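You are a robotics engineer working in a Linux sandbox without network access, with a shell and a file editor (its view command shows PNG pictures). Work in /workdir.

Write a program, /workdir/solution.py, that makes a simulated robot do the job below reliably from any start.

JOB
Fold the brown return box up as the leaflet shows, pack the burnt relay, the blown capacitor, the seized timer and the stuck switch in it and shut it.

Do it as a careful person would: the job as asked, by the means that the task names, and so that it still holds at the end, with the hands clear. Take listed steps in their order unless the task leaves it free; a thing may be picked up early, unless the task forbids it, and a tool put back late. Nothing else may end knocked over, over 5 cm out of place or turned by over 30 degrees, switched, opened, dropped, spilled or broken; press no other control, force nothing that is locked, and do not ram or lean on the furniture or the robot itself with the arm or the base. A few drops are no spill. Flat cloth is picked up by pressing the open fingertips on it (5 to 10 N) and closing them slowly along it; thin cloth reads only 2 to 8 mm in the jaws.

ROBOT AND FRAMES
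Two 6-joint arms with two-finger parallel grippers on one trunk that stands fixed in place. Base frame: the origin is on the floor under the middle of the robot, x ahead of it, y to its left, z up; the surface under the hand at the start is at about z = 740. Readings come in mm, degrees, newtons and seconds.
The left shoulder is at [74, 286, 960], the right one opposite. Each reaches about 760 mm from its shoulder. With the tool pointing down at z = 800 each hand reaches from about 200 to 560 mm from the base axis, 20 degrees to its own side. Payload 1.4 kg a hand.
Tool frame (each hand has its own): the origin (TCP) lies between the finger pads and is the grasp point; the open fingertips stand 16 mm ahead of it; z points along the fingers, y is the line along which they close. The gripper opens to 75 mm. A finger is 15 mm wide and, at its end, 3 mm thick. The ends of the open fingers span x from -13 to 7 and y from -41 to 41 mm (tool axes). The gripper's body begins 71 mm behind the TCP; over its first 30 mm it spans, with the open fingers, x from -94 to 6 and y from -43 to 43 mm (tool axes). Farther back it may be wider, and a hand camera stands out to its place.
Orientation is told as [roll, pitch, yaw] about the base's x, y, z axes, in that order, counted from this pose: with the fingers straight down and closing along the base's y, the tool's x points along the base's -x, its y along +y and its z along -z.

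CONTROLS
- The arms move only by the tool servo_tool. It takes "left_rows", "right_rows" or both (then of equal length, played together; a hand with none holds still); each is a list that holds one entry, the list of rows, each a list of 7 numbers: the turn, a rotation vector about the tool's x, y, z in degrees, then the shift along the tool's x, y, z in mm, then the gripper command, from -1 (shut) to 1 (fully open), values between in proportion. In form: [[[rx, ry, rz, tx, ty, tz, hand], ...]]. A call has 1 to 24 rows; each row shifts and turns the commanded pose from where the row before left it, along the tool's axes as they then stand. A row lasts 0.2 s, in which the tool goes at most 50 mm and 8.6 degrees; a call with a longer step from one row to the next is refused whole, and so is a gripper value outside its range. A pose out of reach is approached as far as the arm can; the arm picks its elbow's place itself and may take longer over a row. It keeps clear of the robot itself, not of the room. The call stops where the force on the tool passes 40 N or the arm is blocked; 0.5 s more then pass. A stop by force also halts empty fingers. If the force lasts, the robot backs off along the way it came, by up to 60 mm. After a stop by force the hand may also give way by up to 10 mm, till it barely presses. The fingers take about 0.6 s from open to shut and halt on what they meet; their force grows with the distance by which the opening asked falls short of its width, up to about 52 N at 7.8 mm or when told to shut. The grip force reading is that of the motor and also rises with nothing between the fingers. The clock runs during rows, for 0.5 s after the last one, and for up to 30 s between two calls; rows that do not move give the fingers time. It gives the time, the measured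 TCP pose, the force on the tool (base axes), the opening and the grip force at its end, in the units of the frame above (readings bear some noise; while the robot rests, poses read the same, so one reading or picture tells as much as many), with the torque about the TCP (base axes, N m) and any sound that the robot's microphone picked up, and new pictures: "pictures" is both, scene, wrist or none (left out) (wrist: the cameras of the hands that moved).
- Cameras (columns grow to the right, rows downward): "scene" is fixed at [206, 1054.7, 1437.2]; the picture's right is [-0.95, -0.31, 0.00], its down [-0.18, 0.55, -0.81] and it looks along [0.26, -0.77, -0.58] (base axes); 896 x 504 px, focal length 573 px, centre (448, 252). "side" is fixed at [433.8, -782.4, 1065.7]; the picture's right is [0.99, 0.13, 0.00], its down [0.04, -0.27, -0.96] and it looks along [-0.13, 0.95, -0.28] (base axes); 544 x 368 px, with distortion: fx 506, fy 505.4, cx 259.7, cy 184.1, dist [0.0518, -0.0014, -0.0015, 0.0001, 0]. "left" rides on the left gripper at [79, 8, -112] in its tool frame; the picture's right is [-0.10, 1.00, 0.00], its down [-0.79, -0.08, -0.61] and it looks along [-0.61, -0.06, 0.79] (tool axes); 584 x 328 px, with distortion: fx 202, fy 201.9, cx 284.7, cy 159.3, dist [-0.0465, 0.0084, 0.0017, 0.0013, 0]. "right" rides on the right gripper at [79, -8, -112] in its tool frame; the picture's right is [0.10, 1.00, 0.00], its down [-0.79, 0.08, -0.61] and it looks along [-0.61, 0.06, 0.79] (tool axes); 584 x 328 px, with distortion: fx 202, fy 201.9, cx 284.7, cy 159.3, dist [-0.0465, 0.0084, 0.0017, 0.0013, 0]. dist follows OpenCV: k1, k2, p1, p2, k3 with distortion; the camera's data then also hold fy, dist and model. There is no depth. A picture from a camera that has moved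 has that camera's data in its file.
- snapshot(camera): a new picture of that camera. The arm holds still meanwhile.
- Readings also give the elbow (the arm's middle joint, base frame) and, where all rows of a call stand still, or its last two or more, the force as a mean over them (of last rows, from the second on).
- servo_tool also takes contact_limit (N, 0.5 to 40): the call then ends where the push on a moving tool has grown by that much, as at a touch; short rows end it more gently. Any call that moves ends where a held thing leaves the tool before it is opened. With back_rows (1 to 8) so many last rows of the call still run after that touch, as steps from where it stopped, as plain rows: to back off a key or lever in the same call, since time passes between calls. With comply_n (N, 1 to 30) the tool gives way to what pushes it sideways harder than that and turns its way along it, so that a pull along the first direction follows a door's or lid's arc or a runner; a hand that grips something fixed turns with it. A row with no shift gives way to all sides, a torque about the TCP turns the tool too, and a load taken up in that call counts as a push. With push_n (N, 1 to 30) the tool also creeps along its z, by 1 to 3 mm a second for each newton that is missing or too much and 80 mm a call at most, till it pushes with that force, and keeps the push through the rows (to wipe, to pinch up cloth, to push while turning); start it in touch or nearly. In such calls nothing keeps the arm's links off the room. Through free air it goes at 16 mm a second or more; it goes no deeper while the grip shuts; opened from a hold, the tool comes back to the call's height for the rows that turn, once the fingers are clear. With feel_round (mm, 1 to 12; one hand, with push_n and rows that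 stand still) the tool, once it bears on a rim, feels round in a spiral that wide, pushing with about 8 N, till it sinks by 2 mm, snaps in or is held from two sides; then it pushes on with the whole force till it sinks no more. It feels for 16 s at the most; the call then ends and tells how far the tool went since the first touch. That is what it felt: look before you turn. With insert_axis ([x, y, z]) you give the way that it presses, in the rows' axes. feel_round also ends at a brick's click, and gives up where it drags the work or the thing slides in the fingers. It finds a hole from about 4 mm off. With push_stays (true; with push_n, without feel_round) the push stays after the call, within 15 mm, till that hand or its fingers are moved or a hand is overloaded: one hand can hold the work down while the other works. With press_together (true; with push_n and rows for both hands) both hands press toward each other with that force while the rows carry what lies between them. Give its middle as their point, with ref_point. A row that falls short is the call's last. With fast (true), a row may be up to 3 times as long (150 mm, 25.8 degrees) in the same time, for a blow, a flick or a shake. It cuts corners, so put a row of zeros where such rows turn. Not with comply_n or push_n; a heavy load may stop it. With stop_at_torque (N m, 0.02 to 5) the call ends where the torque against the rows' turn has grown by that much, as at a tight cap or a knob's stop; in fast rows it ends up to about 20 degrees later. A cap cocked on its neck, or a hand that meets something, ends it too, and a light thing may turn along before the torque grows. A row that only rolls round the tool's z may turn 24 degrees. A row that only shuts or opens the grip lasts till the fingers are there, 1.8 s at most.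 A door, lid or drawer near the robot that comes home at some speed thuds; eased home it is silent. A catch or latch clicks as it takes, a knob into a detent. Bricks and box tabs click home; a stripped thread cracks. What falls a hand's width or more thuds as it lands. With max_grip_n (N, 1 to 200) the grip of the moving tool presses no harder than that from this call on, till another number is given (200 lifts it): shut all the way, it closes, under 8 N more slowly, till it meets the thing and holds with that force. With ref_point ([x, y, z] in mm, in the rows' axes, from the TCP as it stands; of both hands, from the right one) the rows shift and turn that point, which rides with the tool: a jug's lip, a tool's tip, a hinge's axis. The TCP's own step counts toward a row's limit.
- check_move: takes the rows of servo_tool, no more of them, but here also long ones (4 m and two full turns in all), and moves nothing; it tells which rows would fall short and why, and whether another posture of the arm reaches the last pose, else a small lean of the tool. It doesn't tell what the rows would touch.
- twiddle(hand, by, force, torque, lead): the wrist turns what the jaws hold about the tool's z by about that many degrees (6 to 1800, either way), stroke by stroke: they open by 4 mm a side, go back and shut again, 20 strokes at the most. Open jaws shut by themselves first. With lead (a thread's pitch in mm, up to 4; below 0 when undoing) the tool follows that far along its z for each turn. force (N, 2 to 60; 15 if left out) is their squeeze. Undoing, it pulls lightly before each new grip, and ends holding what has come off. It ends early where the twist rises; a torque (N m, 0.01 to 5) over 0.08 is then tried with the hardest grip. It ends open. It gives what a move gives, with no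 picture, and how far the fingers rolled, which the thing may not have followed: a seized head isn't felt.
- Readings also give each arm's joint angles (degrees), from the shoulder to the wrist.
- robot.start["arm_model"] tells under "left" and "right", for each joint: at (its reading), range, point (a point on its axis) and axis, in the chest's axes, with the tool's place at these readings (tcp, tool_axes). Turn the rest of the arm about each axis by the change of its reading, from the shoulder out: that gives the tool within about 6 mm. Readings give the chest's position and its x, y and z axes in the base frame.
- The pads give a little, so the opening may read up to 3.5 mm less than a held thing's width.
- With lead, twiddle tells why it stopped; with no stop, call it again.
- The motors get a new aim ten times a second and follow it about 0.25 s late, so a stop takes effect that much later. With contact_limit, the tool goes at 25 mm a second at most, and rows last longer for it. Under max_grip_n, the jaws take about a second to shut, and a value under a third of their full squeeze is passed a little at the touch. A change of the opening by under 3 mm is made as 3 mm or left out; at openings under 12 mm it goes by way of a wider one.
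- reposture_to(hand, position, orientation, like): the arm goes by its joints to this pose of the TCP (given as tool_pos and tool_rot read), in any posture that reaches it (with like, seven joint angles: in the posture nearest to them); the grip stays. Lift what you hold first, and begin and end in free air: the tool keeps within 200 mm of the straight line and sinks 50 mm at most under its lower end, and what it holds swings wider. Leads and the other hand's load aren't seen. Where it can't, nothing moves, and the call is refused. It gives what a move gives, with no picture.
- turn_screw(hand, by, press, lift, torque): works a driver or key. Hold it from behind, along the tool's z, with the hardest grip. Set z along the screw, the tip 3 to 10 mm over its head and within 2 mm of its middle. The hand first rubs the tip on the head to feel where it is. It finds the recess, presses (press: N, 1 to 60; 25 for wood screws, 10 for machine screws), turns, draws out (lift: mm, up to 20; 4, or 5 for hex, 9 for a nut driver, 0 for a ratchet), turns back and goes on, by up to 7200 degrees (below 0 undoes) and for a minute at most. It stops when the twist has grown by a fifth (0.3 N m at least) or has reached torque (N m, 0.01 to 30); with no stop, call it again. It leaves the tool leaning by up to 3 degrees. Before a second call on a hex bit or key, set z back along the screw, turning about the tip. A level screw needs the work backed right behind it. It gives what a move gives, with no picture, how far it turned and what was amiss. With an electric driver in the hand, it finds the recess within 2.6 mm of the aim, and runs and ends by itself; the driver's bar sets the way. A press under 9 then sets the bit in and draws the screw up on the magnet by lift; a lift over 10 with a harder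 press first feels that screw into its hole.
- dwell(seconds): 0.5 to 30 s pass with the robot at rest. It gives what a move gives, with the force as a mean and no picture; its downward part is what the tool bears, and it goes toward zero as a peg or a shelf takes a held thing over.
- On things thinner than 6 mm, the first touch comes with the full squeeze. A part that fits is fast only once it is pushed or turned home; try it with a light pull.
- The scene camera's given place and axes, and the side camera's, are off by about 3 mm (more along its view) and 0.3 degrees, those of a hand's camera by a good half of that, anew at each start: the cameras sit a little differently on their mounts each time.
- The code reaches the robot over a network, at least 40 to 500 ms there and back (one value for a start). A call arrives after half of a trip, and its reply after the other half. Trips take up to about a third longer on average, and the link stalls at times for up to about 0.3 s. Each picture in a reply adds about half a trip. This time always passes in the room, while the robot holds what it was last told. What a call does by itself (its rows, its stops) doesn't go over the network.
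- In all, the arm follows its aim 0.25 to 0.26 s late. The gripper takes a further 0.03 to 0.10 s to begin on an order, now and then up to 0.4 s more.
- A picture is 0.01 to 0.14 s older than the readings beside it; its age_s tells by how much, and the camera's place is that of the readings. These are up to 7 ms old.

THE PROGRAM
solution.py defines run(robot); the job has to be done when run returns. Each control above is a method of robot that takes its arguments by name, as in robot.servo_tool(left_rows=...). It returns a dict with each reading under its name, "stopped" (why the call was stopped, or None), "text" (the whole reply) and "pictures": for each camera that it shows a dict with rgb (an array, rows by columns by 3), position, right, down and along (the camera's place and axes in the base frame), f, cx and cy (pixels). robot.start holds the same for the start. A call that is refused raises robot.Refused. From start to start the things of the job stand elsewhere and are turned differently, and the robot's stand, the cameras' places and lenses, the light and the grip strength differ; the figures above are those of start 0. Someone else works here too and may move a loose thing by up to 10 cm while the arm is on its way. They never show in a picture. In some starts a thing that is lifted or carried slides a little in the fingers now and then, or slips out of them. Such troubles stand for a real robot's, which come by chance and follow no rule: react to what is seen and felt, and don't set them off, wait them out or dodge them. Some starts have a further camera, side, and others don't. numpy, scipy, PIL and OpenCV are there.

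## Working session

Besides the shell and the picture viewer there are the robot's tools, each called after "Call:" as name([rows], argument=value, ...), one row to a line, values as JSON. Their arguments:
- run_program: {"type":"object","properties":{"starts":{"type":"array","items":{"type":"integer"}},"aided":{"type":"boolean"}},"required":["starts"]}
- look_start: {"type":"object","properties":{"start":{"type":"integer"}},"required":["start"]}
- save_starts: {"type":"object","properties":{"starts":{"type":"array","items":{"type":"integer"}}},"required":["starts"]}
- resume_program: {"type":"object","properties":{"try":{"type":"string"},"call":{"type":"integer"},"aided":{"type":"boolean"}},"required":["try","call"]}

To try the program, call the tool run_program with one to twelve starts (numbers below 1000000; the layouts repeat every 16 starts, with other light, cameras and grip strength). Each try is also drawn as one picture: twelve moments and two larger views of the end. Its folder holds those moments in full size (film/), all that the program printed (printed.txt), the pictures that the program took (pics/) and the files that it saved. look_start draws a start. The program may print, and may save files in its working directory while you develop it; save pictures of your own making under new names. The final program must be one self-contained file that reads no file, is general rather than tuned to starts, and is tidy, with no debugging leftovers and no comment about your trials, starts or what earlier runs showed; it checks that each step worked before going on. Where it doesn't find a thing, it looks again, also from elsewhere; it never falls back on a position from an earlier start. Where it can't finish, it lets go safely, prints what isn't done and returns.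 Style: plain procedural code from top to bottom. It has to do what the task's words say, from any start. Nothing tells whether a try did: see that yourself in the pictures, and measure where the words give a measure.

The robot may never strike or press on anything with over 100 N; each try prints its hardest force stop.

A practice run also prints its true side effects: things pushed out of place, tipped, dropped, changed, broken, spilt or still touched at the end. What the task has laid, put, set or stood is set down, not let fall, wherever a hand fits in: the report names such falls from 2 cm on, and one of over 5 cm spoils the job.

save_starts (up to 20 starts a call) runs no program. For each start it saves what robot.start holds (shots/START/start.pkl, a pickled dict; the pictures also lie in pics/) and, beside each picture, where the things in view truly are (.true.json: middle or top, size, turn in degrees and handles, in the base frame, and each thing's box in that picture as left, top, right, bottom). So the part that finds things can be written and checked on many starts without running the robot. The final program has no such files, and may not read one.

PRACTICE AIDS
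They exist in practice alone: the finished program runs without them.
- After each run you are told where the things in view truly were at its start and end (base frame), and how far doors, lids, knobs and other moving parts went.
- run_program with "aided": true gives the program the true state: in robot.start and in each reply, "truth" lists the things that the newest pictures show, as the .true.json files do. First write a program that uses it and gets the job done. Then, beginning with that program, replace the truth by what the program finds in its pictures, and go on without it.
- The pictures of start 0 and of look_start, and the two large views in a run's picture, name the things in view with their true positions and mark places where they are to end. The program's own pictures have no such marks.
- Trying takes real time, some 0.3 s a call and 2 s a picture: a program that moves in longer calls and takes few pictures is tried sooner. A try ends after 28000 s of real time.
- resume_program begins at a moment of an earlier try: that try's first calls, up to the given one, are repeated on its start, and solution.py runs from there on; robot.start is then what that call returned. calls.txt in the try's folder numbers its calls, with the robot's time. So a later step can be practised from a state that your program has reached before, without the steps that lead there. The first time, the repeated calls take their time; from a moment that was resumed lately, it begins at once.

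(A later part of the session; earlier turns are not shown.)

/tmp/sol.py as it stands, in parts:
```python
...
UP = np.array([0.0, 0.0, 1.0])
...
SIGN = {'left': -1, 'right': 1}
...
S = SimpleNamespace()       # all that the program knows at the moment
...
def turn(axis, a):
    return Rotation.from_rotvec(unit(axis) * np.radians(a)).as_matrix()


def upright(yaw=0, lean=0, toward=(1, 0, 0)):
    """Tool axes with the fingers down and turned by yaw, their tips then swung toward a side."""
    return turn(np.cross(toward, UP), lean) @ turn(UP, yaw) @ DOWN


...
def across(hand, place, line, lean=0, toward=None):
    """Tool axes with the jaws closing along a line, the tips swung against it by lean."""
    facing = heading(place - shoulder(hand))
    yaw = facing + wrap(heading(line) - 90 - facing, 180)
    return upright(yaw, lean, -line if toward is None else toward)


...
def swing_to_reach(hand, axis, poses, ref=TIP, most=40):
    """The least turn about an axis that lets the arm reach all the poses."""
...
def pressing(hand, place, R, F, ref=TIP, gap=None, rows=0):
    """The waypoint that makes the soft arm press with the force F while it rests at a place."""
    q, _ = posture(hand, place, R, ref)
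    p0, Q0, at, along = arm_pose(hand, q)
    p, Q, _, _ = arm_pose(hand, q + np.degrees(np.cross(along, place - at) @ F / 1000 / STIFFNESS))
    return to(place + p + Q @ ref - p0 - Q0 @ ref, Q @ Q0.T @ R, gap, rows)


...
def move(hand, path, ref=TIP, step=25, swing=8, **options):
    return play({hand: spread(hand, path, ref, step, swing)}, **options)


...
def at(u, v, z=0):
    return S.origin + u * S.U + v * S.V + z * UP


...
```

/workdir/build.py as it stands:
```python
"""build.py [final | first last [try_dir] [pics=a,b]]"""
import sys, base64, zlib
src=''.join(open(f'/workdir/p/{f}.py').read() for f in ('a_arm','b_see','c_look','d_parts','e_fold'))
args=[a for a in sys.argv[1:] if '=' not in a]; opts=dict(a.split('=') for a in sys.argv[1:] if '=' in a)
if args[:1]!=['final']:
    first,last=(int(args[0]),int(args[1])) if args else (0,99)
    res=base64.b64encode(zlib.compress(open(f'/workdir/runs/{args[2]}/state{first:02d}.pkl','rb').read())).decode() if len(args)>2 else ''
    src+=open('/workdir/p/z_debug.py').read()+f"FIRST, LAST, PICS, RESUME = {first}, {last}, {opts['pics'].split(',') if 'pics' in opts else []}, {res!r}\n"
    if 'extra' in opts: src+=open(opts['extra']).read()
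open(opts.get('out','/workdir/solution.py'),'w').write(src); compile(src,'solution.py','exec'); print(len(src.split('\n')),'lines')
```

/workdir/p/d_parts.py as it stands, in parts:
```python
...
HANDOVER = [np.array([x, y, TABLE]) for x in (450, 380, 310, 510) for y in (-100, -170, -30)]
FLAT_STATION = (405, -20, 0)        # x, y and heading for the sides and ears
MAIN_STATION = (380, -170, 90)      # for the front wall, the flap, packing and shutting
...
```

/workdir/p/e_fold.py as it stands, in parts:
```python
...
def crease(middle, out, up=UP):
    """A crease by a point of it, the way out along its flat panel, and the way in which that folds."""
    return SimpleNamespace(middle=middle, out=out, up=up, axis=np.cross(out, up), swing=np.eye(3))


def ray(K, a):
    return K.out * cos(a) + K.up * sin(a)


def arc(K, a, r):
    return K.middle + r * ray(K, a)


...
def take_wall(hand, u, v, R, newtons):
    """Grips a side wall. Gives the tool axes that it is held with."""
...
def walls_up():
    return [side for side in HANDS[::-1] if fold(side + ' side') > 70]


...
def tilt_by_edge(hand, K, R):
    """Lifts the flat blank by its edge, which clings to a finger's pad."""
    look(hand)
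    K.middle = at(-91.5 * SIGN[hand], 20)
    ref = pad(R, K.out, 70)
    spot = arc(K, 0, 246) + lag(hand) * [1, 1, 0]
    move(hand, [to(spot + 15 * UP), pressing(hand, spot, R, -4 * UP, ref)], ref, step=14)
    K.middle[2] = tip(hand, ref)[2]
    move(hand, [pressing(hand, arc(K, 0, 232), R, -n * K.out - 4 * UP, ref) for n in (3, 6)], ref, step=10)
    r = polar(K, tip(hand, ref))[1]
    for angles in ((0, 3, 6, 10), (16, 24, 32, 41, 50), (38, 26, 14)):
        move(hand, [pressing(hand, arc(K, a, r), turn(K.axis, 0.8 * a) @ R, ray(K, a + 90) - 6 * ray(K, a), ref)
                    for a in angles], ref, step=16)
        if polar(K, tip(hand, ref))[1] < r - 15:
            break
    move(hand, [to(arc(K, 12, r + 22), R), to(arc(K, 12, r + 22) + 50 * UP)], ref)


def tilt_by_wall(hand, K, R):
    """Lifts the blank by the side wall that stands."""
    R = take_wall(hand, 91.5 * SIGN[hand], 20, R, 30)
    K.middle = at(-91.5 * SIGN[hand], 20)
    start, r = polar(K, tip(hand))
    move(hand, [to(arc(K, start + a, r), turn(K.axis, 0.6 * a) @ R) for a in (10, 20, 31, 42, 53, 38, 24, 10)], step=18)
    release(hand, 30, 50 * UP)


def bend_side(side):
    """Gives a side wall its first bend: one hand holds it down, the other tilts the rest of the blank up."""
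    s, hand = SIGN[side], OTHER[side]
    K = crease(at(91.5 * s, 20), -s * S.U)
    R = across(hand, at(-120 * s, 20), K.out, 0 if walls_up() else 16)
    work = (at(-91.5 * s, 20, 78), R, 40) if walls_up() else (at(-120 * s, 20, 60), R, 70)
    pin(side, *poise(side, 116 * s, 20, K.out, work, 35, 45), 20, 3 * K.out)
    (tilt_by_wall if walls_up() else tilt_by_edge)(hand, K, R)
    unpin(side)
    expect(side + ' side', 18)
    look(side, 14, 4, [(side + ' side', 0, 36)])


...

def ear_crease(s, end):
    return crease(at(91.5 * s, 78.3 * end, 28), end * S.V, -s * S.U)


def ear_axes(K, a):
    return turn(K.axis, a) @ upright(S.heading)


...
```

```bash
cd /workdir; python3 - <<'E'
s=open('p/d_parts.py').read()
s=s.replace("FLAT_STATION = (405, -20, 0)","FLAT_STATION = (388, -10, 0)")
open('p/d_parts.py','w').write(s)
s=open('p/e_fold.py').read()
s=s.replace("""    K.middle = at(-91.5 * SIGN[hand], 20)
    ref = pad""","""    K.middle = at(-91.5 * SIGN[hand], 0)
    ref = pad""")
s=s.replace("""    for angles in ((0, 3, 6, 10), (16, 24, 32, 41, 50), (38, 26, 14)):
        move(hand, [pressing(hand, arc(K, a, r), turn(K.axis, 0.8 * a) @ R, ray(K, a + 90) - 6 * ray(K, a), ref)
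                    for a in angles], ref, step=16)
""","""    for angles in ((0, 3, 6, 10), (16, 24, 32, 40, 48), (37, 26, 14)):
        path = []
        for a in angles:
            Q = turn(K.axis, 0.8 * a) @ R
            Q = swing_to_reach(hand, Q[:, 1], [(arc(K, a, r - 40), Q)], ref) @ Q
            path.append(pressing(hand, arc(K, a, r), Q, ray(K, a + 90) - 6 * ray(K, a), ref))
        move(hand, path, ref, step=16)
""")
s=s.replace("""    R = take_wall(hand, 91.5 * SIGN[hand], 20, R, 30)
    K.middle = at(-91.5 * SIGN[hand], 20)
""","""    R = take_wall(hand, 91.5 * SIGN[hand], 0, R, 30)
    K.middle = at(-91.5 * SIGN[hand], 0)
""")
s=s.replace("turn(K.axis, 0.6 * a) @ R) for a in (10, 20, 31, 42, 53, 38, 24, 10)]","turn(K.axis, 0.5 * a) @ R) for a in (10, 20, 31, 42, 52, 38, 24, 10)]")
s=s.replace("""    K = crease(at(91.5 * s, 20), -s * S.U)
    R = across(hand, at(-120 * s, 20), K.out, 0 if walls_up() else 16)
    work = (at(-91.5 * s, 20, 78), R, 40) if walls_up() else (at(-120 * s, 20, 60), R, 70)
""","""    K = crease(at(91.5 * s, 0), -s * S.U)
    R = across(hand, at(-120 * s, 0), K.out, 0 if walls_up() else 16)
    work = at(-120 * s, 0, 60), R, 70
    if walls_up():
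        T = turn(K.axis, 26)
        R = T.T @ swing_to_reach(hand, T @ K.out, [(arc(K, 62, 190), T @ R)]) @ T @ R
        work = at(-91.5 * s, 0, 28) - 50 * R[:, 2], R, 40
""")
s=s.replace("""def ear_crease(s, end):
    return crease(at(91.5 * s, 78.3 * end, 28), end * S.V, -s * S.U)


def ear_axes(K, a):
    return turn(K.axis, a) @ upright(S.heading)
""","""def ear_crease(side, end):
    s = SIGN[side]
    K = crease(at(91.5 * s, 78.3 * end, 28), end * S.V, -s * S.U)
    K.swing = swing_to_reach(side, S.U, [(arc(K, a, 42) + 52 * UP, ear_axes(K, a)) for a in (-30, 0, 50)])
    return K


def ear_axes(K, a):
    return turn(K.axis, a) @ K.swing @ upright(S.heading)
""").replace("ear_crease(s, end)","ear_crease(side, end)")
open('p/e_fold.py','w').write(s)
E
python3 build.py 0 99 out=/tmp/sol.py; python3 mock2.py 0; python3 mock2.py 0 soft
```

```text
1753 lines
layout 0 [341. 112.   4.] 4
   MOCK 127 ['carry_out', 'fold_ear', 'swing_ear', 'move', 'play'] right 1 (12, array([ 42.,  27., 120.,  34.,  90., 118.]), array([293., -39., 784.]))
   MOCK 128 ['fold_ear', 'swing_ear', 'release', 'move', 'play'] right 4 (12, array([ 42.,  27., 120.,  34.,  90., 118.]), array([293., -39., 784.]))
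Trouble when trying to fold the front wall: the box is out of reach.
Trouble when trying to fold the front wall: the box is out of reach.
Trouble when trying to fold the front wall: the box is out of reach.
Trouble when trying to fold the front wall: the box is out of reach.
Not done: fold the front wall, bend the back wall, fold the right wing, fold the left wing, fold the flap, raise the back wall, pack the parts, shut the lid.
0:0/119s 1:69/42s 2:95/37s 3:120/28s 4:135/28s 5:150/28s 6:165/28s 7:180/24s FAILED  real 3
time 333.49999999999994 calls 192 pics 45 pushes 1
layout 0 [341. 112.   4.] 4
   MOCK 123 ['carry_out', 'fold_ear', 'swing_ear', 'move', 'play'] right 1 (13, array([ 42.,  27., 119.,  32.,  91., 118.]), array([304., -34., 787.]))
   MOCK 124 ['fold_ear', 'swing_ear', 'release', 'move', 'play'] right 4 (13, array([ 42.,  27., 119.,  32.,  91., 118.]), array([304., -34., 787.]))
Trouble when trying to fold the front wall: the box is out of reach.
Trouble when trying to fold the front wall: the box is out of reach.
Trouble when trying to fold the front wall: the box is out of reach.
Trouble when trying to fold the front wall: the box is out of reach.
Not done: fold the front wall, bend the back wall, fold the right wing, fold the left wing, fold the flap, raise the back wall, pack the parts, shut the lid.
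0:0/119s 1:69/42s 2:92/43s 3:116/29s 4:131/29s 5:146/29s 6:161/29s 7:176/24s FAILED  real 3
time 345.1000000000002 calls 188 pics 45 pushes 1
```

```bash
cd /workdir && ls && wc -l p/*.py build.py mock2.py && cat p/a_arm.py
```

```text
build.py
cam.py
gview.py
kin.py
mock.py
mock2.py
mont.py
p
pics
runs
shots
solution.py
src
start0
t1.py
t2.py
t3.py
t4.py
t5.py
t6.py
v
vt.py
  307 p/a_arm.py
  236 p/b_see.py
  236 p/c_look.py
  277 p/d_parts.py
  585 p/e_fold.py
  110 p/z_debug.py
   10 build.py
   60 mock2.py
 1821 total
"""Folds the return box as its leaflet shows, packs the four failed parts and shuts it.

Lengths are in mm, angles in degrees, forces in N. Points of the box are told as (u, v, z):
u across it to the right, v from the middle of its floor toward the lid, z up from the table.
"""
from itertools import product
from types import SimpleNamespace

import cv2
import numpy as np
from scipy.spatial.transform import Rotation

TABLE = 740.0
UP = np.array([0.0, 0.0, 1.0])
HANDS = ('left', 'right')
SIGN = {'left': -1, 'right': 1}
OTHER = {'left': 'right', 'right': 'left'}
DOWN = np.diag([-1.0, 1.0, -1.0])       # tool axes with the fingers straight down
TIP = np.array([0.0, 0.0, 16.0])        # the shut fingertips, in tool axes
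STIFFNESS = np.array([80, 80, 80, 10, 10, 10.0])        # of the joints, N m per radian
LIMITS = np.array([[-148, 173], [-88, 118], [2, 175], [-88, 88], [2, 178], [-118, 118.0]])
EASY = LIMITS + np.array([[6, -6], [6, -6], [40, -8], [4, -4], [6, -6], [5, -5]])

BULK = np.array([(x, y * side, z) for side in (-1, 1) for x, y, z in (      # corners of a hand and its camera
    (96, 29, -99), (110, 29, -117), (76, 29, -143), (-96, 45, -71), (6, 45, -71), (6, 45, -130), (-80, 45, -130))])

S = SimpleNamespace()       # all that the program knows at the moment


class Trouble(Exception):
    """A step that could not be done."""


# ---------------------------------------------------------------- geometry

def unit(v):
    v = np.asarray(v, float)
    return v / np.linalg.norm(v, axis=-1, keepdims=True)


def cos(a):
    return np.cos(np.radians(a))


def sin(a):
    return np.sin(np.radians(a))


def heading(v):
    return np.degrees(np.arctan2(v[1], v[0]))


def way(a):
    return np.array([cos(a), sin(a), 0.0])


def wrap(a, period=360):
    return (a + period / 2) % period - period / 2


def turn(axis, a):
    return Rotation.from_rotvec(unit(axis) * np.radians(a)).as_matrix()


def upright(yaw=0, lean=0, toward=(1, 0, 0)):
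    """Tool axes with the fingers down and turned by yaw, their tips then swung toward a side."""
    return turn(np.cross(toward, UP), lean) @ turn(UP, yaw) @ DOWN


def shoulder(hand):
    return np.array([60.0, -300.0 * SIGN[hand], TABLE])


def across(hand, place, line, lean=0, toward=None):
    """Tool axes with the jaws closing along a line, the tips swung against it by lean."""
    facing = heading(place - shoulder(hand))
    yaw = facing + wrap(heading(line) - 90 - facing, 180)
    return upright(yaw, lean, -line if toward is None else toward)


# ---------------------------------------------------------------- the arms

def arm_pose(hand, q):
    """TCP, tool axes, and a point and the axis of each joint, at the joint angles q."""
    s = SIGN[hand]
    points = np.array([[60, 0, 919], [80, 0, 960], [80, 0, 1224], [325, 0, 1284], [365, 0, 1210],
                       [325, 0, 1174.7], [280.8, 0, 1043.7]]) - [0, 300 * s, 0]
    axes = np.array([[0, 0, s], [0, 1, 0], [0, 1, 0], [0, 1, 0], [-s, 0, 0], [0, 0, -s]], float)
    turns = Rotation.from_rotvec(axes * np.radians(q - [0, 0, 90, 90, 90, 0])[:, None]).as_matrix()
    R, t, at, along = np.eye(3), np.zeros(3), [], []
    for point, axis, T in zip(points, axes, turns):
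        at.append(R @ point + t)
        along.append(R @ axis)
        R, t = R @ T, t + R @ (point - T @ point)
    return R @ points[6] + t, R @ DOWN, np.array(at), np.array(along)


def joints(hand):
    return np.array(S.reply[hand + '_joint angles'], float)[[0, 1, 3, 4, 5, 6]]


def converge(hand, tcp, R, q):
    """Joint angles near q for a pose, and by how much they miss it."""
    q = np.array(q, float)
    for _ in range(40):
        p, Q, at, along = arm_pose(hand, q)
        miss = np.r_[tcp - p, 200 * Rotation.from_matrix(R @ Q.T).as_rotvec()]
        if np.linalg.norm(miss) < 0.05:
            break
        J = np.vstack([np.cross(along, p - at).T, 200 * along.T])
        step = np.degrees(np.linalg.solve(J.T @ J + 50 * np.eye(6), J.T @ miss))
        q = np.clip(q + step * min(1, 20 / np.abs(step).max()), *LIMITS.T)
    return q, np.linalg.norm(miss)


def posture(hand, place, R, ref=TIP):
    """Joint angles that put the tool's point ref at a place, and by how much they miss it."""
    facing = heading(place - shoulder(hand))
    roll = np.clip(wrap(facing - heading(R[:, 1]) + 90) * SIGN[hand], -110, 110)
    return converge(hand, place - R @ ref, R, [facing * SIGN[hand], 20, 90, 70, 90, roll])


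def reaches(hand, place, R, ref=TIP):
    """Whether the arm takes a pose with ease, its hand clear of the table and of the robot's cross beam."""
    x, _, z = (place + (BULK - ref) @ R.T).T
    if z.min() < TABLE + 8 or np.any((x < 143) & (z < TABLE + 180)):
        return False
    q, miss = posture(hand, np.asarray(place, float), R, ref)
    return miss < 0.5 and np.all(q > EASY[:, 0]) and np.all(q < EASY[:, 1])


def swing_to_reach(hand, axis, poses, ref=TIP, most=40):
    """The least turn about an axis that lets the arm reach all the poses."""
    for a in sorted(range(-most, most + 1, 5), key=abs):
        T = turn(axis, a)
        if all(reaches(hand, place, T @ R, ref) for place, R in poses):
            return T
    raise Trouble('the %s hand cannot reach its work' % hand)


def read_pose(hand):
    R = Rotation.from_euler('xyz', S.reply[hand + '_tool_rot'], degrees=True).as_matrix() @ DOWN
    return np.array(S.reply[hand + '_tool_pos'], float), R


def tip(hand, ref=TIP):
    p, R = read_pose(hand)
    return p + R @ ref


def aim(hand, ref=TIP):
    p, R = S.command[hand]
    return p + R @ ref


def force(hand):
    return np.array(S.reply[hand + '_force'], float)


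def opening(hand):
    return S.reply[hand + '_opening']


def pad(R, side, gap):
    """The end of the finger that lies toward a side, in tool axes, with the jaws open by gap."""
    return TIP + [0, np.sign(R[:, 1] @ side) * gap / 2, 0]


def to(place, R=None, gap=None, rows=0):
    """A waypoint; what is None stays as it is."""
    return place, R, gap, rows


def pressing(hand, place, R, F, ref=TIP, gap=None, rows=0):
    """The waypoint that makes the soft arm press with the force F while it rests at a place."""
    q, _ = posture(hand, place, R, ref)
    p0, Q0, at, along = arm_pose(hand, q)
    p, Q, _, _ = arm_pose(hand, q + np.degrees(np.cross(along, place - at) @ F / 1000 / STIFFNESS))
    return to(place + p + Q @ ref - p0 - Q0 @ ref, Q @ Q0.T @ R, gap, rows)


def spread(hand, path, ref, step, swing):
    """Poses of the TCP and openings, one for each row, along the waypoints of the point ref."""
    (p, R), gap = S.command[hand], S.gap[hand]
    poses = []
    for place, Q, new_gap, rows in path:
        start = p + R @ ref
        place = start if place is None else np.asarray(place, float)
        new_gap = gap if new_gap is None else new_gap
        twist = Rotation.from_matrix(R.T @ (R if Q is None else Q)).as_rotvec()
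        far, angle = np.linalg.norm(place - start), np.degrees(np.linalg.norm(twist))
        n = int(max(rows - 1, far / step - 0.01, angle / swing, (far + angle) / 48, 0)) + 1
        for k in np.arange(1, n + 1) / n:
            Rk = R @ Rotation.from_rotvec(twist * k).as_matrix()
            poses.append((start + (place - start) * k - Rk @ ref, Rk, gap + (new_gap - gap) * k))
        p, R, gap = poses[-1]
    return poses


def play(plans, **options):
    """Sends the poses of one hand or both as rows. Tells whether they all ran."""
    total = max(map(len, plans.values()))
    for first in range(0, total, 24):
        rows = {}
        for hand, poses in plans.items():
            rows[hand + '_rows'] = [[]]
            for k in range(first, min(first + 24, total)):
                (p, R), (q, Q, gap) = S.command[hand], poses[min(k, len(poses) - 1)]
                twist = np.degrees(Rotation.from_matrix(R.T @ Q).as_rotvec())
                row = [*twist, *(R.T @ (q - p)), np.clip(gap / 37.5 - 1, -1, 1)]
                rows[hand + '_rows'][0].append([float(x) for x in row])
                S.command[hand], S.gap[hand] = (q, Q), gap
        S.reply = S.robot.servo_tool(**rows, **options)
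        S.clicks += S.reply['text'].count('click')
        for hand in plans:
            if S.reply['stopped'] or hand + ' hand out of reach' in S.reply['text']:
                S.command[hand] = read_pose(hand)
        if S.reply['stopped']:
            return False
    return True


def move(hand, path, ref=TIP, step=25, swing=8, **options):
    return play({hand: spread(hand, path, ref, step, swing)}, **options)


def route(hand, place, R, gap=None, ref=TIP, clear=100):
    """Waypoints up to a clear height, over by the joints, and down to a place."""
    start, Q = aim(hand, ref), S.command[hand][1]
    if np.linalg.norm((start - place)[:2]) < 30 and np.trace(Q.T @ R) > 2.8:
        return [to(place, R, gap)]
    a, b = (p + UP * max(0, TABLE + clear - p[2]) for p in (start, np.asarray(place, float)))
    qa, _ = converge(hand, a - Q @ ref, Q, joints(hand))
    qb, miss = posture(hand, b, R, ref)
    if miss > 2:
        raise Trouble('the %s hand cannot reach its work' % hand)
    path = [to(a)] if a[2] > start[2] + 1 else []
    n = int(np.abs(qb - qa).max() / 7) + 1
    for k in range(1, n):
        p, Q, _, _ = arm_pose(hand, qa + (qb - qa) * k / n)
        p = p + Q @ ref
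        path.append(to([p[0], p[1], np.clip(p[2], min(a[2], b[2]), max(a[2], b[2]) + 30)], Q))
    return path + [to(b, R, gap)] + ([to(place)] if b[2] > place[2] + 1 else [])


def go(hand, place, R, gap=None, ref=TIP, clear=100):
    """Takes a hand through free air to a place."""
    for _ in range(2):
        move(hand, route(hand, place, R, gap, ref, clear), ref, step=40, swing=8.4)
        if np.linalg.norm(tip(hand, ref) - place) < 25:
            return
    raise Trouble('the %s hand was stopped on its way' % hand)


def go_both(left, right, clear=100):
    """Takes both hands through free air, each to its (place, axes, opening)."""
    goals = dict(zip(HANDS, (left, right)))
    play({hand: spread(hand, route(hand, *goal, clear=clear), TIP, 40, 8.4) for hand, goal in goals.items()})
    for hand, goal in goals.items():
        if np.linalg.norm(tip(hand) - goal[0]) > 25:
            go(hand, *goal, clear=clear)


def lag(hand, ref=TIP):
    """How far the command is ahead of where the hand has got to."""
    return aim(hand, ref) - tip(hand, ref)


def settle(hand, place, ref=TIP):
    """Makes up for what a hand in free air falls short of a place."""
    if np.linalg.norm(place - tip(hand, ref)) > 2.5:
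        move(hand, [to(place + lag(hand, ref))], ref, step=15)


def grip(hand, newtons):
    move(hand, [to(None, gap=0)], max_grip_n=newtons)
    return opening(hand)


def release(hand, gap, away):
    """Opens the jaws where the hand is and draws it away."""
    move(hand, [to(None, gap=gap), to(tip(hand) + away)], step=20)


def resting(hand):
    """A place, axes and opening that keep a hand out of the way and out of the pictures."""
    return np.array([215.0, -420.0 * SIGN[hand], TABLE + 190]), upright(-35 * SIGN[hand]), 0


def rest(hand):
    if np.linalg.norm(tip(hand) - resting(hand)[0]) > 40:
        go(hand, *resting(hand), clear=150)


def pin(hand, place, R, push=14, shove=0):
    """Holds the card down with the shut fingers, which stand over the place."""
    ahead = lag(hand) * [1, 1, 0]
    S.pinned[hand] = place, R
    if not move(hand, [to(place + ahead + 15 * UP), to(place + ahead - 3 * UP),
                       pressing(hand, place + ahead, R, shove - push * UP)], step=12):
        raise Trouble('the %s hand could not hold the card down' % hand)


def unpin(hand):
    if hand in S.pinned:
        place, R = S.pinned.pop(hand)
        move(hand, [to(tip(hand) - 5 * UP, R), to(place + 100 * UP)])
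```

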